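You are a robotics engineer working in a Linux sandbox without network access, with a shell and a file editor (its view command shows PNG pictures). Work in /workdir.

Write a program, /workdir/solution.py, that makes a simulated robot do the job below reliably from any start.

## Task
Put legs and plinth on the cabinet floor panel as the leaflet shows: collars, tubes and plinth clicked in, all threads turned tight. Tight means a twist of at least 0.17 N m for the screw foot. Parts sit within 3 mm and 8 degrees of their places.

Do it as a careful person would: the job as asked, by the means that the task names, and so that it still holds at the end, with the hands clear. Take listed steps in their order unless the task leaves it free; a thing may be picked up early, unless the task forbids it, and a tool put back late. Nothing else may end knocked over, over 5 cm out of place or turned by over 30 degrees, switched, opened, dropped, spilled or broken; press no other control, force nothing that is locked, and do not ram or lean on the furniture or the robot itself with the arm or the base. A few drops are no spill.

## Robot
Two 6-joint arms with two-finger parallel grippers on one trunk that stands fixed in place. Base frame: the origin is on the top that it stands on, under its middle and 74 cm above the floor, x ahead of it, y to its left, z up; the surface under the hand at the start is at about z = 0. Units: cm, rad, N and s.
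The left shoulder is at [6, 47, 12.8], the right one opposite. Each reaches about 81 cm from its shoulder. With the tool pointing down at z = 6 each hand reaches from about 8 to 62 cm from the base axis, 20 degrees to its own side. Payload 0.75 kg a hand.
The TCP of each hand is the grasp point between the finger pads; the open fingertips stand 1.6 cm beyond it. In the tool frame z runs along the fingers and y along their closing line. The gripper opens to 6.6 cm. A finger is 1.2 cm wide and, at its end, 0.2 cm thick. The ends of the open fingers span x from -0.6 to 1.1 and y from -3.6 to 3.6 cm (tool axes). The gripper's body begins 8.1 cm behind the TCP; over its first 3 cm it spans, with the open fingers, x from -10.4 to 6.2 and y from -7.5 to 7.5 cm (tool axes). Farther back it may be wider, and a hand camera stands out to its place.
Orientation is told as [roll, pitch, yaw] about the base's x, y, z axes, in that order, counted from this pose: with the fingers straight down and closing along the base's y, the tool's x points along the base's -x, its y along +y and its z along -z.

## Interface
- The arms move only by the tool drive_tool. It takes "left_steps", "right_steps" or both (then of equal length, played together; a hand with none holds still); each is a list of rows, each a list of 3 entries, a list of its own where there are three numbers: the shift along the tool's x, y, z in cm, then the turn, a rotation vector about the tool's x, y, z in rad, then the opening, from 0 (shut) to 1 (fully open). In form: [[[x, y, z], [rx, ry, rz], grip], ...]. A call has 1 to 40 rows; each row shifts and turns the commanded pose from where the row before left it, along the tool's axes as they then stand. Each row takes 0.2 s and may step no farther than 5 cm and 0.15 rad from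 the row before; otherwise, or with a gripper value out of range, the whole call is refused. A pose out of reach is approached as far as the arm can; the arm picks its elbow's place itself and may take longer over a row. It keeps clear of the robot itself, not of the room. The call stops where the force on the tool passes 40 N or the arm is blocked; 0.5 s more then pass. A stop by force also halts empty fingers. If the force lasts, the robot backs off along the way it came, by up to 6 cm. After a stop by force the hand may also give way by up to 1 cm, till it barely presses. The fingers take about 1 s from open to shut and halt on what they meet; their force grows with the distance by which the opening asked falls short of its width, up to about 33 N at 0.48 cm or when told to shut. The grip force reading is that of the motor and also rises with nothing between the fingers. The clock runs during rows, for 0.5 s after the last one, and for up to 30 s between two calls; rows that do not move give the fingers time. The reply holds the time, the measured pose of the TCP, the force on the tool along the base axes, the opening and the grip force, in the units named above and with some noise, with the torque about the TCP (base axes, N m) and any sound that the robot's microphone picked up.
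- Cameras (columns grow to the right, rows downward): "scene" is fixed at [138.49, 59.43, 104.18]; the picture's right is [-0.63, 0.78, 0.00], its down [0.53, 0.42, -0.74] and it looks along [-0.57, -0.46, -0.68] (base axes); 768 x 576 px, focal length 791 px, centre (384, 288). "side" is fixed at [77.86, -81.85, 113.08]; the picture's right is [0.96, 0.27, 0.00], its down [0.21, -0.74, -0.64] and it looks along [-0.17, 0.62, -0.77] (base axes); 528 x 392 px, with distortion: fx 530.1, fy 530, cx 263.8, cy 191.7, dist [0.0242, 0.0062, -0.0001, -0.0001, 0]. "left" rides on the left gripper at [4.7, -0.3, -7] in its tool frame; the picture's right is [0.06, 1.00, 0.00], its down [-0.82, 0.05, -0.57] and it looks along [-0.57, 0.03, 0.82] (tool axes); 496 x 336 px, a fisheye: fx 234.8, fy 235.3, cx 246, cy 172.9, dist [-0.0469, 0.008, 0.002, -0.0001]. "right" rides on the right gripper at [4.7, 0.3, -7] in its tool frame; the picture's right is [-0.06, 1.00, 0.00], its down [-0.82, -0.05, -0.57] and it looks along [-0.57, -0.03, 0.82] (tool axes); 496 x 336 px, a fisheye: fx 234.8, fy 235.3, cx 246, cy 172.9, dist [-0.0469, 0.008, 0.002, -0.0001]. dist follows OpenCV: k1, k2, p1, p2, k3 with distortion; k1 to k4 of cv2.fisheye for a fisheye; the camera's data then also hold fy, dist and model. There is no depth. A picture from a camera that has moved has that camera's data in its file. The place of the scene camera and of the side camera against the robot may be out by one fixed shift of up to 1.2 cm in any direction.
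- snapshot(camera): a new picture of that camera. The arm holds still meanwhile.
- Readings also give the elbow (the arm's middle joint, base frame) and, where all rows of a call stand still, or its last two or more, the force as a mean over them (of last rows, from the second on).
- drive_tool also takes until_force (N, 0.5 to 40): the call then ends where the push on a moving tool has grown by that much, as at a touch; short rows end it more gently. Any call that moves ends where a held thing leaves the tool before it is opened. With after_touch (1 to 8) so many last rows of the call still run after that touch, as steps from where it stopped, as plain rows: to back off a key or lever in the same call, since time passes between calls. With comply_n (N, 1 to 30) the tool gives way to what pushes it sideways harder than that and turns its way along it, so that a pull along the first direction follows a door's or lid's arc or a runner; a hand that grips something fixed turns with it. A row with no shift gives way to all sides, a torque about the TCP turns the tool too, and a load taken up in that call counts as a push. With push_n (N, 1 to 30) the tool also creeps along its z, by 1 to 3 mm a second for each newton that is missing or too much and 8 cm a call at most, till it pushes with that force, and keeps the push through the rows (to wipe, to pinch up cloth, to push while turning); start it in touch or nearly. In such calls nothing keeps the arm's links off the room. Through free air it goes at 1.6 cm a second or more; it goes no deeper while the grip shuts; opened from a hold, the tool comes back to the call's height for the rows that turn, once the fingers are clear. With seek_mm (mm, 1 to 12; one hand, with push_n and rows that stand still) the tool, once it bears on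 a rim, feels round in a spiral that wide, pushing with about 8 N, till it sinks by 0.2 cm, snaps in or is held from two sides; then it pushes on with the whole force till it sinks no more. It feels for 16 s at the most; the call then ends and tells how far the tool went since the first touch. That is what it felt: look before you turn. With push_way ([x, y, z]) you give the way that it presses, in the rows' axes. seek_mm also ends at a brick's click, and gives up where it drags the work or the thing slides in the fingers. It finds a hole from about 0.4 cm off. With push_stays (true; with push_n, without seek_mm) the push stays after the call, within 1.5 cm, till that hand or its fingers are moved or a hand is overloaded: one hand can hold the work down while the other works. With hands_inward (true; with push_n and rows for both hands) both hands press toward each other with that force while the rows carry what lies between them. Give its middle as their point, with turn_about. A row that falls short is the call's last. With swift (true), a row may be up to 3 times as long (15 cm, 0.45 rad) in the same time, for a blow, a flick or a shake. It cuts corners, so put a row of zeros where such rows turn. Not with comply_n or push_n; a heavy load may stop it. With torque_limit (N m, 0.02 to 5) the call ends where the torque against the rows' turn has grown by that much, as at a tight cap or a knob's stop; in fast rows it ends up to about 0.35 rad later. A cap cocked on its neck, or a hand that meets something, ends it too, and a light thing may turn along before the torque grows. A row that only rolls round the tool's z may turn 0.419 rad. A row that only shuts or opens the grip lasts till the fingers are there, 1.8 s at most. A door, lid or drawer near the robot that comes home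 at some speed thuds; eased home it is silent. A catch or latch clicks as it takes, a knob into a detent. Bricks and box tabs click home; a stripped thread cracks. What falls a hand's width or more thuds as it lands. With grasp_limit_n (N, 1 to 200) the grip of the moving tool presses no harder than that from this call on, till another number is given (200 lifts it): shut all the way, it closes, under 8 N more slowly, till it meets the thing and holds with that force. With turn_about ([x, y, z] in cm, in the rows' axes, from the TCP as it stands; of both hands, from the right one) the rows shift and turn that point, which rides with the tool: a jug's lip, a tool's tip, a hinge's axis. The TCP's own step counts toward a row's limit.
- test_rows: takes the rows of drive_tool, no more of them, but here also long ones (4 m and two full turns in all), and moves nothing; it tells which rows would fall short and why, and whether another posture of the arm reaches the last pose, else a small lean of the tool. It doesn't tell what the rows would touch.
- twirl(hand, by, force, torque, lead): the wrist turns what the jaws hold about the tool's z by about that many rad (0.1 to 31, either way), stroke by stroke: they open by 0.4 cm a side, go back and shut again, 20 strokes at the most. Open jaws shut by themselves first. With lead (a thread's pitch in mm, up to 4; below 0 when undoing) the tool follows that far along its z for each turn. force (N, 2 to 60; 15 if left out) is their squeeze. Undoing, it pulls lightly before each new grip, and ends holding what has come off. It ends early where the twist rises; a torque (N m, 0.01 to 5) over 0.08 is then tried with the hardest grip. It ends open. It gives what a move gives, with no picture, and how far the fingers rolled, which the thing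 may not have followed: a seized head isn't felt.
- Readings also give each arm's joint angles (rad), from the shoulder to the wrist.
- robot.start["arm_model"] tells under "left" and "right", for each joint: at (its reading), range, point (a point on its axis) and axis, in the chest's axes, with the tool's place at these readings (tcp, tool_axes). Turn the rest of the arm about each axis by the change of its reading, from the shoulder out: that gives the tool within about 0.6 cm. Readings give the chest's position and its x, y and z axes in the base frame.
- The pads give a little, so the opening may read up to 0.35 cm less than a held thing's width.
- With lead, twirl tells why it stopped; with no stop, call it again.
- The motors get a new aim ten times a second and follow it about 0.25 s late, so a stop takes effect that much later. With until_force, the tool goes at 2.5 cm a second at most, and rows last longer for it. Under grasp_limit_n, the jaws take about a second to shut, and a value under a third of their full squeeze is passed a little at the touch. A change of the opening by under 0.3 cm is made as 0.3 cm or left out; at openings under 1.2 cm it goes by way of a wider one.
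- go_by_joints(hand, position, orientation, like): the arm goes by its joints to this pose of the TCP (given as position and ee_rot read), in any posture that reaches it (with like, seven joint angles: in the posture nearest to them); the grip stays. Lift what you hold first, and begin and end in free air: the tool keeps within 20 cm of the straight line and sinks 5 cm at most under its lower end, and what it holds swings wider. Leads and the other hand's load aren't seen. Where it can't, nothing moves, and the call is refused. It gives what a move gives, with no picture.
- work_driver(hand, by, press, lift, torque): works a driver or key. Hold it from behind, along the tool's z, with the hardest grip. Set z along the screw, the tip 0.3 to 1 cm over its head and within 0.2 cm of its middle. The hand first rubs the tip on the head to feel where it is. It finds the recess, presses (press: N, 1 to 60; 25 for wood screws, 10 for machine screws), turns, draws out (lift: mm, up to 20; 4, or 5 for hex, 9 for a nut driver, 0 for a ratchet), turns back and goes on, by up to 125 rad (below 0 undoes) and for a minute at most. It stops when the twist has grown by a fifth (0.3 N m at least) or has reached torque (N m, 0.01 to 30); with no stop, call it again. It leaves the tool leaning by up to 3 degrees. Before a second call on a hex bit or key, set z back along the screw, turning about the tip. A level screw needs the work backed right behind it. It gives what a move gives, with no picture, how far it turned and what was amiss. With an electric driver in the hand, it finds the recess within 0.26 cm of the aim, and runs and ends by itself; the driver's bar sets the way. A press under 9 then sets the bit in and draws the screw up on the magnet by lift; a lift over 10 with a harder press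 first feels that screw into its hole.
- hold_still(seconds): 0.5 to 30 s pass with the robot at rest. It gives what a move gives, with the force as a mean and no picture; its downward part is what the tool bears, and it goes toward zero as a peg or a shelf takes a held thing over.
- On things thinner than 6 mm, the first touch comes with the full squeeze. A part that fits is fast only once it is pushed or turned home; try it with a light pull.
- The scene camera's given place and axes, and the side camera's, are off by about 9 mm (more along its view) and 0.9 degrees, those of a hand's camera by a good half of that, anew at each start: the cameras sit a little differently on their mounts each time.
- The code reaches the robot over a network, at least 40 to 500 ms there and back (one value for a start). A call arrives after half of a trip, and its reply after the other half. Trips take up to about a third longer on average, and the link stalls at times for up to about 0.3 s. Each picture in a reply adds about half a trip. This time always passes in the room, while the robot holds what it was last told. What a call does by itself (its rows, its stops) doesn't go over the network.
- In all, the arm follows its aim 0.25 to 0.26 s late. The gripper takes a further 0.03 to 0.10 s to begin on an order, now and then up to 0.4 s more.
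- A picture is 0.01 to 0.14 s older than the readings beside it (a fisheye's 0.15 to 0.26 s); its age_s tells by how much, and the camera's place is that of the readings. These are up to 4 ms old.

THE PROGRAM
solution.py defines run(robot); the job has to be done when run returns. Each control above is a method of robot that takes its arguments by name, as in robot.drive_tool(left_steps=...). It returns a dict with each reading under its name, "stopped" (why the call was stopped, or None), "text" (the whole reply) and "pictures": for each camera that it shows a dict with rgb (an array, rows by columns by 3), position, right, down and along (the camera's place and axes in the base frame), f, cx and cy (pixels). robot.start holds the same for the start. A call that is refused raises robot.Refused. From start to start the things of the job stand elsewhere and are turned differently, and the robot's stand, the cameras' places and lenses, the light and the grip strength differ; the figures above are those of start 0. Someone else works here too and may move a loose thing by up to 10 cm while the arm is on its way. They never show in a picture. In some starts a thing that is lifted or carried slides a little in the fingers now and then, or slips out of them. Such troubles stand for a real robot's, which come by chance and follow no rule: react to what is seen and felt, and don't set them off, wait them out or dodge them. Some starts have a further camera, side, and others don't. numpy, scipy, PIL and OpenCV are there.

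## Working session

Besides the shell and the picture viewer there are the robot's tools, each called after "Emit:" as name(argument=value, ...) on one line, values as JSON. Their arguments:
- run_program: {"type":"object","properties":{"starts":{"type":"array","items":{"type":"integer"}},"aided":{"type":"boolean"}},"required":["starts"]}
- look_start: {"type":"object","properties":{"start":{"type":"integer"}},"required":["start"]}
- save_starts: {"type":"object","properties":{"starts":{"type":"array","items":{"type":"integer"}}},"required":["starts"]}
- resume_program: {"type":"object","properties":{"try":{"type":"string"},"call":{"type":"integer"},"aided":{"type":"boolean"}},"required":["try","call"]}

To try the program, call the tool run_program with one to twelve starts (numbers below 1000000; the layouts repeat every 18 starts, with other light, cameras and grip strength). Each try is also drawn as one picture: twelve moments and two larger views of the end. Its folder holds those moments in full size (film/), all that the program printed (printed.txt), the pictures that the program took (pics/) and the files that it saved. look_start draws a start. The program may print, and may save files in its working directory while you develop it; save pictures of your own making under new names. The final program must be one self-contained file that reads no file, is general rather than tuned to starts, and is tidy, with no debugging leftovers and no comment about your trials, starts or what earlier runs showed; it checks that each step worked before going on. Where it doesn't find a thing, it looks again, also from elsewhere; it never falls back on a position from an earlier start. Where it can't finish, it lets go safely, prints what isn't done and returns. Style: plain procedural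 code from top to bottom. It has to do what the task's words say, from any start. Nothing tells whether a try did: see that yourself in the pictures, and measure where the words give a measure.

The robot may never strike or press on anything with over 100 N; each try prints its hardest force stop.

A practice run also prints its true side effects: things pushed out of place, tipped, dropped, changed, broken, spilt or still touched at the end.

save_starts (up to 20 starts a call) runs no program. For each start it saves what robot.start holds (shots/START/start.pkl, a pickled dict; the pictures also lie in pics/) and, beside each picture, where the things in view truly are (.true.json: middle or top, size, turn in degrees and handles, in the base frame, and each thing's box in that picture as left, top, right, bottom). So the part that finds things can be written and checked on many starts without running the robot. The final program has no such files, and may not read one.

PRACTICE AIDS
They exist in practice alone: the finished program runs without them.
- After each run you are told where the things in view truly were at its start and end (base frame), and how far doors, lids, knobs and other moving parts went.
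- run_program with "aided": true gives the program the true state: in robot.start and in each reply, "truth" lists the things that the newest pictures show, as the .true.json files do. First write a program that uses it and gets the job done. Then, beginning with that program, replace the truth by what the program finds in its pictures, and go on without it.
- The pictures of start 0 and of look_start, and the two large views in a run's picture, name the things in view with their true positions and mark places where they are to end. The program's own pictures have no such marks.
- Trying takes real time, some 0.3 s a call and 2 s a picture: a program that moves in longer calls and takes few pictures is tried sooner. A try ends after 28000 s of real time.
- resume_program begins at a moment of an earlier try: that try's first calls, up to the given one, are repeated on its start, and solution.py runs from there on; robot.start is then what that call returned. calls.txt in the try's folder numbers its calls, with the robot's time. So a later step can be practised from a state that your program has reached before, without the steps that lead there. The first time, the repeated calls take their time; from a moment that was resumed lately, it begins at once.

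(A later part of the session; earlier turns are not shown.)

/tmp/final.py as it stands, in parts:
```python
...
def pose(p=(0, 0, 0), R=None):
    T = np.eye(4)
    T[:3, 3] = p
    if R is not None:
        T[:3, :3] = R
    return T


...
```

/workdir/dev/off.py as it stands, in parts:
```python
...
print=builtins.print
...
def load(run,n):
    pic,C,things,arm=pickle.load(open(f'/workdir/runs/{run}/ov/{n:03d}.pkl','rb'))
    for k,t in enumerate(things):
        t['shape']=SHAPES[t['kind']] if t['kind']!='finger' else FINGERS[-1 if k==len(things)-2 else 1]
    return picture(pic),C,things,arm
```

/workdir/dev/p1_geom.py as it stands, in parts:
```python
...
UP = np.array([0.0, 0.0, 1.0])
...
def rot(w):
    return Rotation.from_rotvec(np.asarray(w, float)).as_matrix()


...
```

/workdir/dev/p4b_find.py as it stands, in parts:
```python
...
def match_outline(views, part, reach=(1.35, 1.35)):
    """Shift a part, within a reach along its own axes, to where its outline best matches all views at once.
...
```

```bash
cd /workdir/dev; cat p8t_screw.py p9_job.py; echo ------; cat devtools.py; echo -----; cat e17.py; echo ----; cat off.py; echo ----; cat t28.py; cat summ.py
```

```text
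# ---------------------------------------------------------------- screwing a foot down

THREAD = 0.9
# How far a foot is counted to sink for each radian of a stroke: a little less than its thread's pitch gives.
FALL = 0.95 * 0.3 / (2 * np.pi)
SEATED = 0.25
TIGHT = 0.23
LIGHT_SQUEEZES = (6, 9, 12)
TIGHT_SQUEEZES = (14, 14, 14, 14, 15, 15, 16, 16, 16)
# Where the foot's rim lies between the pads during a stroke, from the usual grip point, in the tool's axes.
RIM_GRIP = np.array([0.25, 0, 0.1])
# How far at most a stroke draws the panel back toward where it first lay.
PULL = 0.6


def plan_strokes(job, foot):
    """The arm, the tilt and the azimuths, falling, of the longest stroke round a foot that stays clear and has reach to spare."""
    options = []
    for arm in job["arms"].values():
        out = bearing(arm, foot["T"][:3, 3])
        farther = shifted(foot["T"], [np.cos(out), np.sin(out), 0])
        cost = np.maximum(grasp_costs(job, arm, foot, farther, 0), grasp_costs(job, arm, foot, shifted(foot["T"], -THREAD * UP), 0))
        cost += 4 * np.maximum(cost - 2.6, 0)
        first = int(round((out - yaw_of(foot["T"])) / AZIMUTHS[1])) + 8
        order = np.arange(first, first - 17, -1)
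        for tilt, costs in zip(TILTS, cost[order % len(AZIMUTHS)].T):
            options += [(b - a - 1.5 * costs[a:b].max(), arm, tilt, order[a:b] * AZIMUTHS[1])
                        for a in range(14) for b in range(a + 4, 18) if np.isfinite(costs[a:b].max())]
    if not options:
        raise Setback("no hand can turn a foot")
    return max(options, key=lambda o: o[0])[1:]


def rim_pose(foot, azimuth, tilt):
    return grasp_poses("foot", foot["T"], azimuth, tilt) @ pose(-RIM_GRIP)


def height_left(job, foot):
    """How far a foot is believed still to have to go down."""
    return foot["T"][2, 3] - seat(job, "foot", foot["hole"])[2, 3]


def swing(job, arm, foot, azimuth, tilt, squeeze=0, pull=np.zeros(3)):
    """Go round a foot to an azimuth, with open fingers or gripping it and moving it by `pull` on the way."""
    along = tool_pose(arm)[:3, 1]
    way = wrap(yaw_of(foot["T"]) + azimuth + np.pi / 2 - np.arctan2(along[1], along[0]))
    qs = [arm["q"]]
    for f in np.linspace(0, 1, int(abs(way) / 0.135) + 2)[1:]:
        qs.append(solve(arm, shifted(rim_pose(foot, azimuth - (1 - f) * way, tilt), f * pull), qs[-1]))
    arm["grip"] = float(squeeze == 0)
    rows = rows_through(arm, [], 1) + rows_through(arm, leading_aims(arm, qs), 1, 1.3)
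    return play(job, arm, rows, grasp_limit_n=squeeze or 200)


def stroke(job, arm, foot, azimuths, tilt, squeeze, most_pull=0):
    """Look, line the open fingers up round a foot, turn it through the azimuths and swing back.

    On the way the foot is drawn by up to `most_pull` toward where its leg first stood, so that the panel does not creep.
    Returns the twist at the stroke's end as the last joint bears it, or nan if the fingers had no proper hold."""
    unsettle_panel(job)
    look(job, arm)
    trace("height", arm, round(height_left(job, foot), 3), "panel", job["panel"]["T"][:2, 3] - job["panel_at_first"][:2, 3], round(np.degrees(yaw_of(job["panel"]["T"]) - yaw_of(job["panel_at_first"])), 1))
    trim(job, arm, PAD, rim_pose(foot, azimuths[0], tilt) @ PAD, np.array([0.25, 0.25, 0.25, 0.04, 0.04, 0.1]), tries=3)
    pull = (put(job["panel_at_first"], HOLES[foot["hole"]]) - foot["T"][:3, 3]) * [1, 1, 0]
    pull *= min(0.4, most_pull / (np.linalg.norm(pull) + 1e-9))
    reply = swing(job, arm, foot, azimuths[-1], tilt, squeeze, pull)
    trace("stroke", arm, squeeze, arm["width"], reply[arm["hand"] + "_moment"], gap(rim_pose(foot, azimuths[-1], tilt), tool_pose(arm))[:3])
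    held, axis = grips(arm, "foot") and not reply["stopped"], read_pose(reply, arm["hand"])[:3, 2]
    swing(job, arm, foot, azimuths[0], tilt)
    return reply[arm["hand"] + "_moment"] @ axis / axis[2] if held or not squeeze else np.nan


def run_down(job, arm, foot, azimuths, tilt, squeeze):
    """Give a foot as many turns as its thread still takes, with a light squeeze that slips at the thread's end."""
    swing(job, arm, foot, azimuths[0], tilt)
    misses = 0
    while height_left(job, foot) > 1e-3:
        if np.isfinite(stroke(job, arm, foot, azimuths, tilt, squeeze, PULL)):
            foot["T"] = shifted(foot["T"], -UP * min(FALL * (azimuths[0] - azimuths[-1]), height_left(job, foot)))
        else:
            misses += 1
        if misses > 3:
            raise Setback("the fingers miss a foot's rim")


def tighten(job, arm, foot, azimuths, tilt):
    """Make strokes under which the fingers slip, till two have met enough twist beyond what the empty hand reads.

    Returns the lesser of those twists, or zero."""
    swing(job, arm, foot, azimuths[0], tilt)
    idle, twists = np.mean([stroke(job, arm, foot, azimuths, tilt, 0) for _ in range(2)]), []
    for squeeze in TIGHT_SQUEEZES:
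        twist = stroke(job, arm, foot, azimuths, tilt, squeeze) - idle
        trace("tight", arm, squeeze, twist)
        if twist > TIGHT:
            twists.append(twist)
        if len(twists) == 2:
            return min(twists)
    return 0.0


def measure_foot(job, foot):
    """Measure with the fixed camera how high a foot stands in its tube."""
    unsettle_panel(job)
    refit(look_from_afar(job, "scene"), foot, covariance([0.03, 0.03, 0.6], 1e-3), (6, 4, 3, 2, 2))
    trace("measured", None, round(height_left(job, foot), 3), foot["seen"])
    height = HOME["foot"] + np.clip(height_left(job, foot), 0, THREAD)
    foot["T"] = pose(seat(job, "foot", foot["hole"], height)[:3, 3], foot["T"][:3, :3])


def screw_down(job, foot):
    """Run a foot down its thread by long strokes, tighten it by short ones, and see that it is down. Returns the twist."""
    for squeeze in LIGHT_SQUEEZES:
        arm, tilt, azimuths = plan_strokes(job, foot)
        trace("strokes", arm, arm["hand"], tilt, wrap(azimuths[[0, -1]] + yaw_of(foot["T"])))
        middle = len(azimuths) // 2
        make_way(job, arm)
        arm["grip"] = 1.0
        travel(job, arm, above(arm, rim_pose(foot, azimuths[middle], tilt), 3))
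        unsettle_panel(job)
        look(job, arm)
        follow(job, arm, line_to(arm, rim_pose(foot, azimuths[middle], tilt)))
        run_down(job, arm, foot, azimuths, tilt, squeeze)
        twist = tighten(job, arm, foot, azimuths[max(middle - 2, 0):middle + 3], tilt)
        lift_clear(job, arm)
        park(job, arm)
        measure_foot(job, foot)
        if twist and height_left(job, foot) < SEATED:
            return twist
        trace("again", arm, twist, height_left(job, foot))
    raise Setback("a foot does not get tight")


# ---------------------------------------------------------------- the job

# The leaflet's steps; within a step the holes come in the order that leaves the hands most room.
STEPS = ([("collar", hole) for hole in (3, 2, 1, 0)] + [("tube", hole) for hole in (3, 1, 2, 0)] + [("clip", hole) for hole in (0, 2)]
         + [("foot", hole) for hole in (1, 0, 3, 2)] + [("plinth", 0)])
# Rounds of places over a hand's own half of the board, and tilts, to look from.
LOOKOUTS = [[((-6, 12, 17), 0.45), ((-16, 32, 20), 0.05)], [((-7, 32, 19), 0.4), ((-17, 14, 20), 0.1)], [((-12, 21, 18), 0.5), ((-19, 43, 19), 0.1)]]


def fixed_cameras(job):
    return [camera for camera in job["robot"].start["pictures"] if camera not in HANDS]


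def measure_mounts(job):
    """Find where each hand's camera sits; where the fingers do not stand out from the room, try against another background."""
    for hand, arm in job["arms"].items():
        fits = [fit_mount(picture(job["robot"].start["pictures"][hand]), arm["told_mount"], arm["width"])]
        if fits[0][1] < 0.7:
            park(job, arm)
            fits.append(fit_mount(snapshot(job, hand), arm["told_mount"], arm["width"]))
        arm["mount"] = max(fits, key=lambda f: f[1])[0]
        trace("mount", arm, [round(f[1], 2) for f in fits])


def locate_kit(job):
    """Find the board with the panel and the plinth: by a fixed camera, or else by any camera once the arms are out of the way."""
    for n, camera in enumerate(fixed_cameras(job) * 2 + list(HANDS)):
        if n == len(fixed_cameras(job)):
            for arm in job["arms"].values():
                park(job, arm)
        things = find_kit(snapshot(job, camera))
        if things:
            job["things"], (job["panel"], job["board"], job["plinth"]) = things, things
            job["panel"]["spread"], job["plinth"]["spread"], job["panel_at_first"] = level(0.2, 0.01), level(0.2, 0.005), things[0]["T"]
            job["kept_clear"] = [{"kind": "leaflet", "T": job["board"]["T"], "shape": LEAFLET_ROOM}]
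            job["scene"] = look_from_afar(job, "scene")[1]
            return
    raise Setback("the panel is not to be seen")


def look_over(job, arm, lookouts):
    """The views of a hand's camera from some places over its half of the board."""
    board, views = job["board"]["T"], []
    side = np.sign(put(inv(board), arm["model"]["points"][1])[1])
    make_way(job, arm)
    arm["grip"] = 1.0
    for place, tilt in lookouts:
        p = put(board, np.array(place) * [1, side, 1])
        travel(job, arm, above(arm, pose(p, approach(bearing(arm, p), tilt)), 0), 3)
        try:
            views.append(look(job, arm))
        except Setback as trouble:
            print(f"Looking from elsewhere, as {trouble}.")
    park(job, arm)
    return views


def survey(job):
    """Find all loose parts afresh, from more and more places for as long as one is missing."""
    job["things"] = [t for t in job["things"] if t["kind"] not in KIT or "hole" in t]
    job["panel"]["spread"] = level(1.0, 0.04)
    views = []
    for lookouts in LOOKOUTS:
        look_from_afar(job, "scene")
        views += [view for arm in job["arms"].values() for view in look_over(job, arm, lookouts)]
        views += [look_from_afar(job, camera) for camera in fixed_cameras(job)[:1 if lookouts is LOOKOUTS[0] else None]]
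        find_parts(job, views)
        if not any(missing(job, kind) for kind in KIT):
            return


def put_down(job, arm):
    lift_clear(job, arm)
    set_down(job, plan_putting_down(job, arm["carry"]))


def withdraw(job, arm):
    """Open the fingers if they are shut on something, and take the hand up and away."""
    if arm["held"] is not None:
        arm["held"]["held"], arm["held"] = False, None
    if arm["grip"] == 0 and arm["width"] > 0.6:
        set_grip(job, arm, arm["width"] + 1.8)
    rise(job, arm, 17 - tool_pose(arm)[2, 3])
    park(job, arm)


def get_clear(job):
    """Put down what a hand still holds, and park both hands."""
    for arm in job["arms"].values():
        if arm["held"] is not None and arm["width"] > 0.6:
            succeeds(put_down, job, arm)
        if not arm["parked"]:
            succeeds(withdraw, job, arm)


def name_of(kind, hole):
    return kind if kind == "plinth" else f"{kind} {hole + 1}"


def do_step(job, kind, hole):
    if job["setbacks"]:
        find_again(job, job["panel"])
        find_again(job, job["plinth"])
    if job["setbacks"] or not known_parts(job):
        survey(job)
    if kind == "foot" and part_in(job, kind, hole) is not None:
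        measure_foot(job, part_in(job, kind, hole))
    if part_in(job, kind, hole) is None:
        trace("step", None, job, f"{kind}{hole}")
        fit_part(job, kind, hole)
    if kind == "foot":
        twist = screw_down(job, part_in(job, kind, hole))
        print(f"The {name_of(kind, hole)} is down and tight, at a twist of {twist:.2f} N m or more.")
    else:
        print(f"The {name_of(kind, hole)} " + ("is on its tube." if kind == "clip" else "has clicked in."))


def assemble(job, to_do):
    """Work off the steps. After a setback, get clear, look at everything again and have another go."""
    locate_kit(job)
    measure_mounts(job)
    while to_do and job["setbacks"] < 5:
        if succeeds(do_step, job, *to_do[0]):
            del to_do[0]
            job["setbacks"] = 0
        else:
            get_clear(job)
            job["setbacks"] += 1


def run(robot):
    job = {"robot": robot, "snaps": 0, "setbacks": 0, "things": [], "kept_clear": [],
           "arms": {hand: new_arm(robot.start, hand) for hand in HANDS}}
    to_do = list(STEPS)
    succeeds(assemble, job, to_do)
    get_clear(job)
    print("Not done: " + ", ".join(name_of(*step) for step in to_do) + "." if to_do else "Legs and plinth are fitted.")
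------

# ---- development only
import pickle, os, time
np.set_printoptions(precision=2, suppress=True, linewidth=200)
import builtins
def print(*a):
    with open("log.txt", "a") as f: builtins.print(*a, file=f)
LOG = {"checkpoints": True, "n": 0, "t": 0, "verbose": 1, "calls": 0}
def overlay(pic,C,things,used=None,s=2):
    im=cv2.resize((255*(pic['rgb'][...,::-1]/255.)**.75).astype('u1'),None,fx=s,fy=s,interpolation=cv2.INTER_CUBIC).copy()
    used=[k for k,t in enumerate(things) if t['kind']!='finger'] if used is None else used
    e=visible_edges(pic,C,things,used)
    if len(e['uv'])==0: return im
    off,f=find_edges(pic,e,2)
    for uv,o,ff in zip(e['uv'],off,f):
        cv2.rectangle(im,tuple(np.floor((uv+.5)*s-.5).astype(int)),tuple(np.floor((uv+.5)*s+.5).astype(int)),(0,255,0) if ff and abs(o)<1 else (0,0,255),-1)
    return im
def sixs(g): return f"{g[:3]} {np.round(np.degrees(g[3:]),1)}"
def trace(what, arm, *a):
    if what in ("look", "refit"):
        pic, C, things, seen, g = a
        LOG["n"] += 1
        os.makedirs("ov", exist_ok=True)
        cv2.imwrite(f"ov/{LOG['n']:03d}_{what}.jpg", overlay(pic, C, things))
        pickle.dump(({k: v for k, v in pic.items() if k != "image"}, C, [{k: v for k, v in t.items() if k != "shape"} for t in things],
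                     {k: v for k, v in arm.items() if k != "held"} if arm else None), open(f"ov/{LOG['n']:03d}.pkl", "wb"))
        print(f"  {what} #{LOG['n']} t={LOG['t']} seen {seen.sum(0).round()} change {sixs(g)} gain {pic['gain'].mean():.2f}")
    elif what == "drive":
        r = a[0]; LOG["t"] = r["t"]
        extra = [l for l in r["text"].split("\n") if not l.startswith(("left_", "right_", "chest", "t:", "left joints", "right joints", "stop"))]
        if extra or r["stopped"] or LOG["verbose"] > 1:
            print("  drive t", r["t"], tool_pose(arm)[:3, 3], "F", r[arm["hand"] + "_ft_force"], "w", arm["width"], (r["stopped"] or "")[:90], extra)
    elif what == "checkpoint":
        if LOG.get("checkpoints") and a[1].endswith("_0"):
            a[0]["carry"] = a[2]; checkpoint(a[0], a[1])
    elif what == "carry":
        c = a[0]; print(f"CARRY t={LOG['t']}", arm["hand"], c["part"]["kind"], c["part"]["T"][:3, 3], "->", c["goal"][:3, 3], {k: round(float(c[k]), 2) for k in ("cost", "tilt", "from", "to")})
    elif what == "trim":
        if LOG["verbose"]: print("    trim", sixs(a[0]))
    elif what == "exception":
        if not isinstance(a[0], Setback):
            import traceback; print("".join(traceback.format_exception(type(a[0]), a[0], a[0].__traceback__)))
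    elif what == "step":
        checkpoint(a[0], "before_" + a[1])
    else:
        print(" ", what, *a)
def true_world():
    K=pose([59.2,5.5,2.7])
    w=[thing('panel',K),thing('board',K)]
    for p in [(66.7,-20.5),(58.9,-29.5),(51.1,-20.5),(43.3,-29.5)]: w.append(thing('collar',pose([*p,.9])))
    for p in [(66.7,-29.5),(58.9,-20.5),(51.1,-29.5),(43.3,-20.5)]: w.append(thing('tube',pose([*p,.9])))
    for p in [(52.5,31.7),(43.8,31.7),(52.5,40.7),(43.8,40.7)]: w.append(thing('foot',pose([*p,.9])))
    for p in [(64.5,31.7),(64.5,40.7)]: w.append(thing('clip',pose([*p,.9])))
    w.append(thing('plinth',pose([44.1,5.5,3.6])))
    return w
def truth(job, kind=None, cam="scene"):
    r = job["robot"].snapshot(camera=cam)
    for t in r.get("truth", []):
        if kind is None or kind in t["name"]: print("   TRUTH", t["name"], t["centre"], "yaw", t["yaw"], "tilt", t["tilt"])
def checkpoint(job, name):
    r = job["robot"].hold_still(seconds=0.5); note(job, r)
    while os.path.exists(f"cp_{name}.pkl"): name += "x"
    pickle.dump({k: v for k, v in job.items() if k != "robot"}, open(f"cp_{name}.pkl", "wb"))
    print("CHECKPOINT", name, "t", r["t"])
def restore(robot, path):
    job = pickle.load(open(path, "rb")); job["robot"] = robot
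    for t in job["things"]: t["shape"] = SHAPES[t["kind"]]; t["T"] = frame(t["T"][:3, 3], t["T"][:3, :3].T)
    note(job, robot.start)
    return job

def dev_job(robot):
    job = {"robot": robot, "snaps": 0, "arms": {h: new_arm(robot.start, h) for h in HANDS}, "things": true_world()}
    K = job["things"][0]["T"]
    job["kept_clear"] = [{"kind": "leaflet", "T": K, "shape": [box((-55, x), (-26, 26), (-3, z), ROOM) for x, z in ((-24.5, 6), (-30, 15), (-36, 24))]}]
    for arm in job["arms"].values():
        arm["mount"], share = fit_mount(picture(robot.start["pictures"][arm["hand"]]), arm["mount"], arm["width"])
    return job
def warm_up(job):
    job["panel"], job["board"] = job["things"][:2]
    for hand, s in (("left", 1), ("right", -1)):
        arm = job["arms"][hand]
        for p, t in (([52, 14 * s, 18], .5), ([44, 5.5 + 28 * s, 22], 0.1)):
            travel(job, arm, pose(p, approach(bearing(arm, p), t)), 2); look(job, arm)
        park(job, arm)
    for t in job["things"]:
        if t["kind"] != "board": t["spread"] = level(0.15, 1e-3 if t["kind"] in ROUND else 0.01)
NAMES = {"collar": ("leg collar", 1.68), "tube": ("leg tube", 4.07), "foot": ("screw foot", 2.0), "clip": ("plinth clip", .8)}
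def survey_by_truth(job):
    seen = job["robot"].snapshot(camera="scene")["truth"]
    for kind, (name, h) in NAMES.items():
        true = [t for t in seen if t["name"] == name]
        mine = [t for t in job["things"] if t["kind"] == kind]
        def mid(m): return put(m["T"], [-1.0 * (kind == "clip"), 0, h])
        while true and mine:
            t, m = min(((t, m) for t in true for m in mine), key=lambda p: np.linalg.norm(mid(p[1]) - p[0]["centre"]))
            true = [x for x in true if x is not t]; mine = [x for x in mine if x is not m]
            d = np.array(t["centre"]) - mid(m)
            if np.linalg.norm(d) > .6 or t["tilt"] > 8:
                print("   MOVED", kind, mid(m), t["centre"], "yaw", t["yaw"], "tilt", t["tilt"])
                if t["tilt"] > 8: return False
                if "hole" not in m:
                    m["T"] = pose(np.array(t["centre"]) - [-1.0 * (kind == "clip"), 0, h]); m["spread"] = level(.3, 1e-3 if kind in ROUND else .1)
    return True
def dev_recover(job):
    for arm in job["arms"].values():
        if arm["parked"]: continue
        print("   recover: width", arm["width"], "at", tool_pose(arm)[:3, 3])
        if arm["held"] is not None:
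            arm["held"]["held"] = False; arm["held"] = None
        set_grip(job, arm, max(arm["width"] + 1.5, 5)); rise(job, arm, 6); park(job, arm)
    return survey_by_truth(job)
def snapshot(job, camera):
    r = job["robot"].snapshot(camera=camera); LOG["truth"] = r.get("truth", [])
    return picture(r["pictures"][camera])
def true_near(job, name, p):
    c = [t for t in LOG.get("truth", []) if name in t["name"]]
    return min(c, key=lambda t: np.linalg.norm(np.array(t["centre"]) - p)) if c else None
def resumed(robot, path):
    job = restore(robot, path)
    for arm in job["arms"].values(): arm.setdefault("as_taken", arm["in_hand"]); arm.setdefault("carry", None); arm.setdefault("rounding", np.eye(4))
    return job
-----
_clear = get_clear
def get_clear(job):
    truth_moved(job); _clear(job)
def truth_moved(job):
    r = job["robot"].snapshot(camera="scene")
    LOG["n"] += 1; cv2.imwrite(f"ov/{LOG['n']:03d}_setback.jpg", r["pictures"]["scene"]["rgb"][..., ::-1])
    print("   TRUTH", "; ".join(f"{t['name'].split()[-1]} {t['centre']} y{t['yaw']:.0f}" + (f" TILT {t['tilt']}" if t["tilt"] else "") for t in r.get("truth", [])))
FAULT = {"n": {}}
_take, _lift, _run, _fit_part = take, lift_clear, run, fit_part
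def take(job, carry):
    kind = carry["part"]["kind"]; n = FAULT["n"][kind] = FAULT["n"].get(kind, 0) + 1
    FAULT["drop"] = {0: {("collar", 2): 0.8}, 1: {("clip", 1): 1.5, ("plinth", 1): 0.8, ("foot", 2): 0.5}, 2: {("tube", 6): 5}}[FAULT["mode"]].get((kind, n))
    if FAULT["mode"] == 0 and (kind, n) == ("plinth", 1):
        print("FAULT plinth shifted"); job["plinth"]["T"] = job["plinth"]["T"] @ pose([0, -4, 0])
    _take(job, carry)
    if FAULT["mode"] == 0 and (kind, n) == ("tube", 6):
        print("FAULT panel shifted")
        for t in job["things"]:
            if t is job["panel"] or "hole" in t: t["T"] = shifted(t["T"], [-3, 3, 0])
def lift_clear(job, arm):
    h, FAULT["drop"] = FAULT.get("drop"), None
    if h and arm["held"] is not None:
        print("FAULT drop", arm["held"]["kind"], h)
        rise(job, arm, h); set_grip(job, arm, opening(arm["held"]["kind"])); rise(job, arm, 7); set_grip(job, arm, 0)
    else:
        _lift(job, arm)
def run(robot):
    FAULT["mode"] = int(round(robot.start["left_position"][0] * 100)) % 3
    print("MODE", FAULT["mode"]); _run(robot)
----
import sys,glob
exec(''.join(open(f).read() for f in sorted(glob.glob('/workdir/dev/p[0-9]*.py'))+['/workdir/dev/devtools.py']))
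print=builtins.print
sys.path.insert(0,'/workdir/dev')
from mont import mont
def trace(*a): pass
def load(run,n):
    pic,C,things,arm=pickle.load(open(f'/workdir/runs/{run}/ov/{n:03d}.pkl','rb'))
    for k,t in enumerate(things):
        t['shape']=SHAPES[t['kind']] if t['kind']!='finger' else FINGERS[-1 if k==len(things)-2 else 1]
    return picture(pic),C,things,arm
----
from off import *
import re
run=sys.argv[1]
looks=[(int(m[1]),m[2]) for l in open(f'/workdir/runs/{run}/log.txt') for m in [re.match(r'  look #(\d+) t=(\S+)',l)] if m]
out=[]
for n,t in looks:
    pic,C,things,arm=load(run,n)
    cl=[x for x in things if x['kind']=='clip' and x.get('hole')==int(sys.argv[2])]
    if not cl: continue
    c=cl[0]; rest=[x for x in things if x is not c]
    ys=np.arange(-90,91,5); sc=[]
    e=visible_edges(pic,C,things,[number_of(things,c)])
    if len(e['uv'])<12: continue
    for y in ys:
        d=dict(c,T=c['T']@pose(R=rot(UP*np.radians(y))))
        sc.append(match_outline([(pic,C,rest)],d,0))
    out.append(f"{n}{'s' if arm is None else arm['hand'][0]}:{ys[np.argmax(sc)]}({max(sc):.2f}/{sc[18]:.2f})")
print(' '.join(out))
import sys,re,os
for d in sys.argv[1:]:
    f=d+'/log.txt' if os.path.exists(d+'/log.txt') else d+'/printed.txt'
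    print('==',d); line=''
    for l in open(f):
        l=l.rstrip()
        if l.startswith('CARRY'):
            if line: print(line)
            m=re.match(r'CARRY t=(\S+) (\w+) (\w+) \[(.*?)\] -> \[(.*?)\].*tilt\': ([\d.]+)',l)
            line=f"{float(m[1]):5.0f} {m[2][0]} {m[3]:6s} ->({','.join(f'{float(x):.0f}' for x in m[5].split()[:2])}) t{m[6]}"
        elif l.startswith('  took'): line+=' w'+l.split()[2]
        elif l.startswith('  landed'):
            v=[float(x) for x in l.split('[')[1].strip(']').split()]; line+=f' L({v[0]*10:.1f},{v[1]*10:.1f},{v[2]*10:.0f})'
        elif l.startswith('  pressed'):
            m=re.findall(r'\[(.*?)\]',l); line+=' P'+l.split()[1]+':'+(m[-1].split(',')[-1].strip()[:4] if len(m)>1 else '?')
        elif l.startswith('  refit'):
            v=[float(x) for x in re.findall(r'\[(.*?)\]',l)[1].split()]; w=[float(x) for x in re.findall(r'\[(.*?)\]',l)[2].split()]
            if max(map(abs,v))>.25 or max(map(abs,w))>2: line+=f' SLID{v}{w}'
        elif l.startswith(('Setback','Stopping','Not done','Legs and','Letting','Looking')) or 'MOVED' in l: line+=' !!'+l.strip()
        elif 'stopped in' in l: line+=' STOP'
        elif 'heard' in l and 'snap' not in l: line+=' '+l[l.index('heard'):]
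    print(line)
```

```bash
cd /workdir/runs; ls | tail -30; for d in 031* 032*; do echo $d; done | head -3; ls 032* | head -30
```

```text
025_start1011
025_start1012
025_start1015
025_start1016
026_start1015
027_start1009
028_start1012
029_start1015
030_start1015
031_start2016
031_start2018
031_start2021
031_start2022
031_start2023
031_start2025
031_start2026
031_start2027
031_start2028
031_start2029
031_start2032
031_start2033
032_start1
032_start14
032_start17
032_start2
032_start2023
032_start3
032_start4
032_start6
032_start8
031_start2016
031_start2018
031_start2021
032_start1:
calls.txt
cp_before_clip0.pkl
cp_before_clip2.pkl
cp_before_collar0.pkl
cp_before_collar1.pkl
cp_before_collar2.pkl
cp_before_collar3.pkl
cp_before_foot0.pkl
cp_before_foot1.pkl
cp_before_foot2.pkl
cp_before_foot3.pkl
cp_before_plinth0.pkl
cp_before_tube0.pkl
cp_before_tube1.pkl
cp_before_tube1x.pkl
cp_before_tube2.pkl
cp_before_tube3.pkl
cp_clip0_0.pkl
cp_clip2_0.pkl
cp_collar0_0.pkl
cp_collar1_0.pkl
cp_collar2_0.pkl
cp_collar3_0.pkl
cp_foot0_0.pkl
cp_foot1_0.pkl
cp_foot2_0.pkl
cp_foot3_0.pkl
cp_plinth0_0.pkl
cp_tube0_0.pkl
```

```bash
cd /workdir/runs; for d in 031* 032*; do echo "== $d"; awk '/CHECKPOINT before_plinth0/{f=1} f' $d/log.txt | grep -E "pressed|heard|Legs and|Not done|Setback" | cut -c1-220; done; tail -40 032_start1/log.txt | cut -c1-200
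```

```text
== 031_start2016
Setback: a plinth is not where it was seen.
  drive t 2162.5 [50.5   6.4  11.35] F [1.8, -1.8, 15.4] w 1.15  ['heard: snap']
  pressed 1 [-0.24 -0.03  0.03] [4.08, -3.1, 16.05]
Legs and plinth are fitted.
== 031_start2018
  drive t 2301.9 [49.54  5.77 11.68] F [14.6, -10.9, 22.3] w 1.18  ['heard: snap']
  pressed 1 [-0.12 -0.09  0.08] [13.76, -10.48, 21.95]
Legs and plinth are fitted.
== 031_start2021
  drive t 2421.0 [50.42  5.63 11.22] F [14.3, -11.8, 22.2] w 1.15  ['heard: snap']
  pressed 1 [0.05 0.11 0.  ] [14.39, -11.18, 21.82]
Legs and plinth are fitted.
== 031_start2022
  drive t 2273.4 [50.07  4.58 11.36] F [15.6, -11.6, 34.3] w 1.15  ['heard: snap']
  pressed 1 [-0.21  0.19 -0.04] [16.01, -11.1, 33.8]
Legs and plinth are fitted.
== 031_start2023
== 031_start2025
  drive t 2341.1 [50.08  4.69 11.48] F [6.2, -6.2, 28.4] w 1.16  ['heard: snap']
  pressed 1 [-0.08  0.17 -0.05] [4.77, -4.53, 27.14]
Legs and plinth are fitted.
== 031_start2026
  drive t 2088.8 [49.09  6.98 11.46] F [1.3, -0.3, 16.4] w 1.17  ['heard: snap']
  pressed 1 [ 0.05 -0.05  0.04] [0.57, -0.26, 16.3]
Legs and plinth are fitted.
== 031_start2027
  drive t 2415.7 [49.82  6.37 11.42] F [-10.2, 3.9, 15.8] w 1.16  ['heard: snap']
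  pressed 1 [-0.05 -0.06 -0.01] [2.15, -3.49, 20.57]
Legs and plinth are fitted.
== 031_start2028
  drive t 2035.2 [49.27  8.36 11.58] F [12.6, -9.6, 28.8] w 1.16  ['heard: snap']
  pressed 1 [0.24 0.05 0.1 ] [12.45, -9.63, 28.78]
Legs and plinth are fitted.
== 031_start2029
  drive t 2119.3 [51.06  5.11 11.55] F [15.4, -11.2, 32.3] w 1.16  ['heard: snap']
  pressed 1 [-0.15  0.06  0.02] [14.49, -10.94, 30.96]
Legs and plinth are fitted.
== 031_start2032
  drive t 2201.6 [49.29  6.83 11.22] F [2.7, -3.6, 30.4] w 1.16  ['heard: snap']
  pressed 1 [ 0.15  0.22 -0.22] [1.31, -2.56, 27.93]
Legs and plinth are fitted.
== 031_start2033
Setback: a plinth is not where it was seen.
Setback: a plinth is not where it was seen.
  drive t 2258.1 [50.3   5.32 11.16] F [16.9, -11.7, 22.4] w 1.16  ['heard: snap']
  pressed 1 [-0.    0.1  -0.14] [15.53, -11.32, 21.99]
Legs and plinth are fitted.
== 032_start1
  drive t 2331.6 [50.02  5.16 11.35] F [20.0, -14.8, 30.0] w 1.15  ['heard: snap']
  pressed 1 [ 0.06  0.05 -0.13] [10.09, -8.33, 24.88]
Legs and plinth are fitted.
== 032_start14
  pressed 0 [-0.05  0.13 -0.18] [5.55, -5.49, 37.52]
  pressed 0 [ 0.06  0.19 -0.21] [6.4, -5.54, 34.09]
  pressed 0 [-0.03  0.27 -0.21] [7.77, -4.63, 32.19]
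  pressed 0 [ 0.11 -0.   -0.19] [3.45, -3.91, 28.16]
  pressed 0 [ 0.06  0.12 -0.23] [15.96, -12.27, 32.41]
  pressed 0 [-0.03  0.07  0.09] [13.31, -8.87, 37.13]
  pressed 0 [0.13 0.15 0.08] [6.5, -4.75, 30.69]
  pressed 0 [-0.02  0.09  0.07] [11.92, -8.71, 31.13]
  pressed 0 [-0.02  0.05  0.06] None
  pressed 0 [0.06 0.16 0.04] None
  pressed 0 [-0.1  -0.03  0.02] [19.04, -15.86, 33.68]
Setback: a plinth does not go into its seat.
Setback: a plinth has slipped out of the left hand.
Setback: a plinth is not where it was seen.
Setback: a plinth is not where it was seen.
Setback: a plinth is not where it was seen.
Not done: plinth.
== 032_start17
== 032_start2
== 032_start2023
  pressed 0 [ 0.02  0.14 -0.01] [15.46, -10.37, 29.71]
  pressed 0 [ 0.04  0.26 -0.  ] [14.0, -9.01, 35.77]
  pressed 0 [-0.14  0.04 -0.04] [6.55, -9.18, 41.44]
  pressed 0 [ 0.04  0.19 -0.04] [18.99, -12.05, 30.09]
  pressed 0 [-0.07  0.06 -0.09] [9.04, -7.63, 29.03]
  pressed 0 [-0.01  0.15  0.01] [13.87, -9.89, 35.52]
  pressed 0 [-0.08  0.24 -0.06] [15.66, -10.83, 37.49]
  pressed 0 [ 0.14  0.17 -0.02] [3.06, -2.82, 26.94]
  pressed 0 [-0.23  0.06 -0.09] [2.05, -3.64, 39.01]
  pressed 0 [-0.01  0.23 -0.09] [13.62, -8.69, 33.8]
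  pressed 0 [-0.04  0.03 -0.1 ] [10.87, -8.85, 29.37]
Setback: a plinth does not go into its seat.
Setback: something lies where a plinth was to stand.
Setback: a plinth is not where it was seen.
Setback: a plinth is not where it was seen.
Setback: a plinth is not where it was seen.
Setback: a plinth is not where it was seen.
Not done: plinth.
== 032_start3
Setback: a plinth has slipped out of the left hand.
Setback: a plinth is not where it was seen.
Setback: a plinth is not where it was seen.
Setback: a plinth is not where it was seen.
Setback: a plinth is not where it was seen.
Not done: plinth.
== 032_start4
Setback: a plinth has slipped out of the left hand.
Setback: a plinth is not where it was seen.
Setback: a plinth is not where it was seen.
Setback: a plinth is not where it was seen.
Setback: a plinth is not where it was seen.
Not done: plinth.
== 032_start6
Setback: a plinth has slipped out of the left hand.
Setback: a plinth is not where it was seen.
Setback: a plinth is not where it was seen.
Setback: a plinth is not where it was seen.
Setback: a plinth is not where it was seen.
Not done: plinth.
== 032_start8
Setback: a plinth has slipped out of the left hand.
Setback: a plinth is not where it was seen.
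Setback: a plinth is not where it was seen.
Setback: a plinth is not where it was seen.
Setback: a plinth is not where it was seen.
Not done: plinth.
  tight 14 0.34470338154553526
  look #253 t=2280.6 seen [175. 137.] change [ 0.   -0.    0.01] [-0. -0.  0.] gain 1.49
  height -0.0 panel [-0.16 -0.11] -0.2
    trim [-0.04 -0.11 -0.32] [-0.2  0.2 -0.1]
    trim [0.12 0.11 0.16] [0.4 0.1 0.1]
  stroke 14 5.07 [0.05, -0.32, 0.58] [-0.1  -0.07  0.12]
  tight 14 0.4106341276965163
  look #254 t=2296.3 seen [509. 459.] change [ 0.23  0.16 -0.18] [-0.1  0.2  0.1] gain 1.52
  refit #255 t=2296.3 seen [19. 14.] change [-0.    0.    0.23] [ 0. -0.  0.] gain 1.51
  measured 0.232 [18.8  14.02]
The foot 3 is down and tight, at a twist of 0.34 N m or more.
CHECKPOINT before_plinth0 t 2298.9
CARRY t=2296.3 left plinth [44.1   5.04  3.59] -> [52.09  5.12  5.4 ] {'cost': 1.31, 'tilt': 0.5, 'from': 4.71, 'to': 4.71}
  look #256 t=2304.0 seen [355. 294.] change [ 0.05 -0.02 -0.01] [-0.   0.2 -0.1] gain 0.96
  shows plinth [97.07 86.99]
  look #257 t=2306.4 seen [297. 220.] change [0.02 0.01 0.01] [ 0.   0.1 -0. ] gain 0.99
  shows plinth [83.31 56.65]
    trim [ 0.03  0.03 -0.07] [-0.3  0.2  0.3]
  look #258 t=2308.7 seen [224. 144.] change [ 0.04  0.02 -0.03] [0.  0.1 0. ] gain 1.03
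  shows plinth [56.24 18.86]
    trim [ 0.2   0.12 -0.11] [ 0.4 -0.2  0.1]
  took plinth 1.15 [56.24 18.86] [2.86 2.2  5.26]
  look #259 t=2315.2 seen [155. 126.] change [-0.   -0.02  0.02] [-0.   0.1  0. ] gain 1.24
  refit #260 t=2315.2 seen [37. 13.] change [-0.01 -0.07 -0.11] [-0.9  0.   0.1] gain 1.24
  look #261 t=2315.2 seen [440. 402.] change [0.29 0.22 0.34] [-0.2  0.1  0.1] gain 1.48
  refit #262 t=2315.2 seen [50. 26.] change [0.   0.02 0.03] [-0.4 -0.  -0. ] gain 1.47
CHECKPOINT plinth0_0 t 2318.5
    trim [-0.15 -0.34 -0.  ] [-0.6 -0.4 -0.1]
    trim [ 0.02 -0.05  0.  ] [-0.1 -0.7 -0.1]
  landed plinth [-0.18 -0.03 -1.03  0.    0.03 -0.  ]
  lowered [ 0.05 -0.04  0.    0.    0.    0.01]
  press [ 0.06 -0.02 -0.01] [-14.94  10.93   2.26]
  press [ 0.05 -0.   -0.03] [ 7.37 -5.19 18.51]
  press [ 0.04 -0.01 -0.02] [-5.83  4.36 10.5 ]
  press [ 0.04  0.01 -0.03] [-1.48  0.28 17.7 ]
  drive t 2331.6 [50.02  5.16 11.35] F [20.0, -14.8, 30.0] w 1.15  ['heard: snap']
  pressed 1 [ 0.06  0.05 -0.13] [10.09, -8.33, 24.88]
The plinth has clicked in.
   TRUTH clip [54.4, -8.0, 5.9] y87; clip [55.0, 18.4, 5.9] y134; collar [55.7, 19.0, 3.4] y155; tube [65.2, 18.9, 7.2] y146; foot [55.7, 19.0, 10.6] y4; collar [64.8, -8.1, 3.4] y128; tube [64.8, -8.
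Legs and plinth are fitted.
```

```bash
cd /workdir/dev; python3 - <<'E'
import re
s=open('t28.py').read().replace("d,0))","d,(0,0)))")
open('t28.py','w').write(s)
E
time python3 t28.py 032_start1 2; grep -n "CARRY\|strokes" ../runs/032_start1/log.txt | tail -12 | cut -c1-200
```

```text
114l:0(0.61/0.61) 116l:-35(0.35/0.35) 117l:-20(0.39/0.36) 118l:-10(0.66/0.65) 121r:0(0.54/0.54) 122r:5(0.70/0.69) 123r:-15(0.72/0.71) 124r:5(0.57/0.57) 126r:-90(0.52/0.51) 127r:0(0.61/0.61) 128r:0(0.60/0.60) 129r:0(0.60/0.60) 130r:0(0.59/0.59) 131r:0(0.60/0.60) 132r:0(0.60/0.60) 133r:0(0.60/0.60) 134r:0(0.61/0.61) 135r:5(0.61/0.61) 136r:5(0.61/0.61) 137r:5(0.61/0.61) 138r:0(0.60/0.60) 139r:5(0.59/0.59) 140r:5(0.60/0.59) 141r:5(0.60/0.59) 142r:5(0.58/0.58) 143r:5(0.60/0.59) 144r:5(0.61/0.60) 145r:-5(0.59/0.58) 146r:5(0.58/0.58) 147r:20(0.55/0.43) 148r:35(0.55/0.43) 149r:20(0.56/0.44) 150r:30(0.55/0.44) 151r:20(0.57/0.44) 152r:20(0.55/0.42) 153r:20(0.53/0.41) 154r:30(0.54/0.41) 155r:20(0.54/0.43) 156r:20(0.55/0.43) 157r:20(0.55/0.43) 158r:60(0.59/0.45) 159r:55(0.53/0.44) 160r:60(0.55/0.45) 161r:30(0.55/0.44) 162r:60(0.54/0.44) 163r:60(0.56/0.43) 164s:45(0.41/0.32) 166l:45(0.47/0.28) 167l:40(0.07/0.02) 171r:45(0.62/0.33) 172r:45(0.69/0.21) 173r:40(0.66/0.46) 174r:45(0.58/0.26) 176r:45(0.60/0.18) 177r:45(0.60/0.18) 178r:45(0.61/0.29) 189r:45(0.61/0.32) 190r:45(0.59/0.33) 191r:45(0.60/0.29) 192r:45(0.61/0.35) 193s:45(0.46/0.32) 195l:45(0.45/0.31) 196l:50(0.48/0.36) 197l:50(0.74/0.61) 221s:45(0.45/0.34) 223l:45(0.68/0.28) 224l:50(0.46/0.13) 226l:-35(0.57/0.45) 229l:75(0.56/0.51) 230l:75(0.54/0.51) 231l:75(0.55/0.52) 232l:75(0.54/0.51) 233l:75(0.54/0.51) 234l:70(0.53/0.49) 235l:70(0.54/0.48) 236l:65(0.49/0.46) 237l:75(0.51/0.44) 238l:65(0.50/0.46) 239l:45(0.66/0.52) 240l:45(0.62/0.48) 241l:45(0.63/0.49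) 242l:45(0.62/0.48) 243s:45(0.47/0.34) 245l:-75(0.38/0.38) 246l:70(0.49/0.44) 247l:70(0.53/0.46) 248l:70(0.51/0.45) 249l:70(0.51/0.45) 250l:45(0.66/0.50) 251l:45(0.62/0.49) 252l:45(0.62/0.46) 253l:45(0.63/0.51) 254s:45(0.48/0.34) 261s:45(0.49/0.36)
505:CARRY t=810.2 left foot [43.82 40.28  0.9 ] -> [57.35  5.36  2.71] {'cost': 3.29, 'tilt': 0.6, 'from': 5.63, 'to': 5.5}
526:CARRY t=847.0 right foot [57.27  5.5   2.71] -> [64.69 -8.6   8.6 ] {'cost': 1.26, 'tilt': 1.0, 'from': 0.65, 'to': 1.05}
547:  strokes right 1.0 [1.17 0.52]
706:CARRY t=1248.3 left foot [52.48 40.22  0.9 ] -> [57.31  5.34  2.71] {'cost': 3.09, 'tilt': 0.6, 'from': 5.76, 'to': 5.5}
725:CARRY t=1284.6 right foot [57.27  5.54  2.71] -> [55.11 -8.62  8.59] {'cost': 1.1, 'tilt': 1.0, 'from': 0.79, 'to': 1.05}
761:  strokes right 0.9 [ 1.7  -0.39]
826:CARRY t=1598.7 left foot [43.8  31.22  0.9 ] -> [65.13 18.26  8.63] {'cost': 0.47, 'tilt': 0.7, 'from': 5.24, 'to': 5.89}
847:  strokes left 0.8 [ 0.24 -1.07]
946:CARRY t=1902.8 left foot [52.53 31.3   0.9 ] -> [55.95 18.45  8.62] {'cost': 0.01, 'tilt': 0.3, 'from': 6.02, 'to': 5.76}
967:  strokes left 0.8 [ 0.51 -1.58]
1042:  strokes left 0.8 [ 0.52 -1.57]
1090:CARRY t=2296.3 left plinth [44.1   5.04  3.59] -> [52.09  5.12  5.4 ] {'cost': 1.31, 'tilt': 0.5, 'from': 4.71, 'to': 4.71}
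real	0m30.698s
user	0m30.338s
sys	0m0.177s
```

```bash
cd /workdir/dev; cat t29.py; cat > t30.py <<'E'
from off import *
import re
for run in sorted(os.listdir('/workdir/runs')):
    if not run.startswith(('031','032')): continue
    L=open(f'/workdir/runs/{run}/log.txt').read()
    if 'before_plinth0' not in L: continue
    L=L[L.index('before_plinth0'):]
    out=[]
    for m in re.finditer(r'  look #(\d+)',L):
        pic,C,things,arm=load(run,int(m[1]))
        p=next(t for t in things if t['kind']=='plinth')
        if arm is not None or not p.get('held'): continue
        views=[(pic,C,[t for t in things if t is not p])]
        far=dict(p); a=match_outline(views,far,(0.45,10.5)); b=match_outline(views,dict(p),(0.45,0.6))
        out.append(f"{m[1]}: {a-b:.3f} {(far['T']-p['T'])[:2,3]}")
    print(run,*out[:3])
E
python3 t30.py
```

```text
from off import *
import re,time,off
rnd=np.random.default_rng(int(sys.argv[1]))
def trace(w,arm,*a):
    if w=='again?': LAST.append(a)
off.trace=trace
rows=[]
for d in sorted(glob.glob('/workdir/runs/031_*')+glob.glob('/workdir/runs/025_*')+glob.glob('/workdir/runs/032_*'))[int(sys.argv[1])::2]:
    run=d.split('/')[-1]
    looks=[int(m[1]) for l in open(d+'/log.txt') for m in [re.match(r'  look #(\d+)',l)] if m]
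    sc=[]
    for n in looks:
        if os.path.getsize(f'{d}/ov/{n:03d}.pkl')<1.3e6: continue
        pic,C,things,arm=load(run,n)
        if not any(t.get('held') for t in things) and abs(things[2]['T'][2,3]-3.6)<.2 and np.linalg.norm((inv(things[1]['T'])@things[2]['T'])[:3,3]-IN_STAND)<.7: sc.append(n)
    for n in sc[1::2][:5]:
        r=[]
        for dy in (0,rnd.choice([-1,1])*rnd.uniform(2.5,9)):
            pic,C,things,arm=load(run,n)
            job={'things':things,'panel':things[0],'board':things[1],'plinth':things[2],'scene':load(run,sc[0])[1],'kept_clear':[]}
            off.snapshot=lambda job,cam:picture(pic); LAST=[]
            things[2]['T']=things[2]['T']@pose([0,dy,0])
            find_again(job,job['plinth']); r+=[LAST[0][1],LAST[0][2][1]+dy]
            if dy==0: find_again(job,job['panel']); r+=[LAST[1][1]]
        rows.append(r+[int(run[9:]),n])
pickle.dump(rows,open(f'/tmp/t29_{sys.argv[1]}.pkl','wb'))
031_start2016 266: 0.000 [-0.32 -0.44]
031_start2018 300: 0.027 [-0.48 -1.04]
031_start2021 253: 0.000 [-0.3 -0.3]
031_start2022 264: 0.057 [-0.04  9.16]
031_start2025 257: 0.000 [-0.15 -0.15]
031_start2026 249: 0.000 [-0.  -0.3]
031_start2027 268: 0.000 [-0.31 -0.29]
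031_start2028 247: 0.000 [-0.   -0.15]
031_start2029 251: 0.002 [-0.18 -0.74]
031_start2032 245: 0.000 [0. 0.]
031_start2033 294: 0.000 [-0.17 -0.9 ]
032_start1 261: 0.000 [0.   0.15]
032_start14 291: 0.055 [-0.1   4.95] 299: 0.041 [ 0.23 10.05] 309: 0.159 [-0.13  4.2 ]
032_start2023 278: 0.002 [0.03 0.9 ] 286: 0.021 [ -0.8  -10.47] 296: 0.107 [-0.49  4.94]
032_start3
032_start4
032_start6
032_start8
```

```bash
cd /workdir/runs; grep -h "again? plinth" 032*/log.txt | awk '{print $3}' | sort -n | tail -12 | tr '\n' ' '; echo; grep "again? plinth" 032_start17/log.txt | head -5; for s in 3 4 6 8; do grep "again? plinth" 032_start$s/log.txt | tail -4 | tr '\n' ';'; echo; done; grep -n "Setback\|FAULT" 032_start4/log.txt | cut -c1-150; grep TRUTH 032_start4/log.txt | tail -1 | tr ';' '\n' | grep -i plinth;  grep TRUTH 032_start3/log.txt | tail -1 | tr ';' '\n' | grep -i plinth
```

```text
0.0 0.0 0.0 0.0 0.05 0.059 0.131 0.269 0.412 0.421 0.483 0.489 
  again? plinth 0.059 [9.3 1.5 0. ]
  again? plinth 0.0 [0.45 0.   0.  ]
  again? plinth 0.0 [0.45 0.   0.  ]
  again? plinth 0.0 [0.45 0.   0.  ]
  again? plinth 0.0 [ 0.3  -0.15  0.  ]
  again? plinth 0.483 [5.85 3.9  0.  ];  again? plinth 0.0 [-0.15  0.75  0.  ];  again? plinth 0.0 [0.   0.75 0.  ];  again? plinth 0.0 [0.   0.75 0.  ];
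  again? plinth 0.412 [3.3 9.  0. ];  again? plinth 0.0 [ 0.15 -0.45  0.  ];  again? plinth 0.0 [ 0.15 -0.45  0.  ];  again? plinth 0.0 [ 0.15 -0.15  0.  ];
  again? plinth 0.489 [4.8 6.3 0. ];  again? plinth 0.0 [0.   1.35 0.  ];  again? plinth 0.0 [0.   1.35 0.  ];  again? plinth 0.0 [0.   1.35 0.  ];
  again? plinth 0.421 [7.35 5.4  0.  ];  again? plinth 0.0 [-0.3  0.9  0. ];  again? plinth 0.0 [-0.3  0.9  0. ];  again? plinth 0.0 [-0.3  0.9  0. ];
65:FAULT drop collar 0.8
66:Setback: a collar has slipped out of the left hand.
351:FAULT panel shifted
353:Setback: the right hand's picture does not match the kit.
381:Setback: the right hand's picture does not match the kit.
1120:FAULT plinth shifted
1131:Setback: a plinth has slipped out of the left hand.
1145:Setback: a plinth is not where it was seen.
1159:Setback: a plinth is not where it was seen.
1173:Setback: a plinth is not where it was seen.
1187:Setback: a plinth is not where it was seen.
 plinth [43.0, 5.4, 5.5] y90
 plinth [43.0, 5.5, 5.5] y90
```

```bash
cd /workdir/dev; cat > t31.py <<'E'
from off import *
import re
rows=[]
for run in sorted(os.listdir('/workdir/runs'))[int(sys.argv[1])::2]:
    if not run.startswith(('031','032')): continue
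    d=f'/workdir/runs/{run}'
    ns=[int(m[1]) for m in re.finditer(r'  look #(\d+)',open(d+'/log.txt').read()) if os.path.getsize(f'{d}/ov/{int(m[1]):03d}.pkl')>1.3e6]
    out=[]
    for n in ns[-4:]:
        pic,C,things,arm=load(run,n)
        for c in [t for t in things if t['kind']=='clip' and 'hole' in t]:
            behind=[(pic,C,[t for t in things if t is not c])]
            ys=np.arange(0,360,6)
            sc=np.array([match_outline(behind,dict(c,T=c['T']@pose(R=rot(UP*np.radians(y)))),(0,0)) for y in ys])
            out.append(f"{c['hole']}{'h' if things[2].get('held') else ''}:{ys[sc.argmax()]}/{sc.max()-sc[0]:.2f}")
    print(run,*out)
E
python3 t31.py 0 > /tmp/a.txt & python3 t31.py 1 > /tmp/b.txt; wait; cat /tmp/a.txt /tmp/b.txt
```

```text
031_start2018 0:354/0.01 2:24/0.02 0:354/0.02 2:18/0.02 0:354/0.02 2:54/0.02 0h:72/0.07 2h:54/0.04
031_start2022 2:6/0.00 0:354/0.03 2:0/0.00 0:0/0.00 2:6/0.01 0:354/0.00 2h:6/0.01 0h:84/0.10
031_start2025 0:354/0.03 2:0/0.00 0:54/0.02 2:0/0.00 0:354/0.01 2:270/0.01 0h:102/0.13 2h:270/0.10
031_start2027 0:6/0.00 2:0/0.00 0:0/0.00 2:42/0.00 0:354/0.00 2:48/0.03 0h:72/0.08 2h:168/0.06
031_start2029 0:96/0.00 2:0/0.00 0:96/0.05 2:0/0.00 0:0/0.00 2:60/0.07 0h:90/0.09 2h:60/0.11
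031_start2033 2:6/0.02 0:354/0.01 2:6/0.03 0:354/0.01 2:6/0.03 0:354/0.01 2h:6/0.02 0h:114/0.02
032_start14 0:0/0.00 2:0/0.00 0:0/0.00 2:0/0.00 0:0/0.00 2:0/0.00 0:0/0.00 2:0/0.00
032_start2
032_start3 0:0/0.00 2:0/0.00 0:0/0.00 2:0/0.00 0:0/0.00 2:0/0.00 0:0/0.00 2:0/0.00
032_start6 0:0/0.00 2:84/0.05 0:0/0.00 2:90/0.03 0:0/0.00 2:84/0.05 0:0/0.00 2:66/0.02
031_start2016 0:6/0.06 2:24/0.02 0:6/0.06 2:24/0.02 0:6/0.07 2:24/0.02 0h:24/0.06 2h:24/0.02
031_start2021 0:42/0.02 2:0/0.00 0:0/0.00 2:0/0.00 0:84/0.03 2:0/0.00 0h:36/0.11 2h:36/0.03
031_start2023
031_start2026 0:0/0.00 2:0/0.00 0:0/0.00 2:0/0.00 0:0/0.00 2:0/0.00 0h:0/0.00 2h:0/0.00
031_start2028 2:0/0.00 0:354/0.01 2:0/0.00 0:0/0.00 2:0/0.00 0:354/0.02 2h:0/0.00 0h:354/0.02
031_start2032 2:0/0.00 0:348/0.01 2:0/0.00 0:0/0.00 2:282/0.01 0:324/0.01 2h:0/0.00 0h:318/0.01
032_start1 0:0/0.00 2:42/0.11 0:0/0.00 2:42/0.12 0:0/0.00 2:42/0.13 0h:330/0.01 2h:48/0.13
032_start17
032_start2023 0:0/0.00 2:0/0.00 0:0/0.00 2:0/0.00 0:0/0.00 2:0/0.00 0:0/0.00 2:0/0.00
032_start4 0:24/0.01 2:30/0.01 0:24/0.01 2:48/0.01 0:24/0.02 2:30/0.01 0:24/0.02 2:48/0.01
032_start8 2:0/0.00 0:354/0.01 2:0/0.00 0:354/0.01 2:0/0.00 0:354/0.01 2:0/0.00 0:354/0.01
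```

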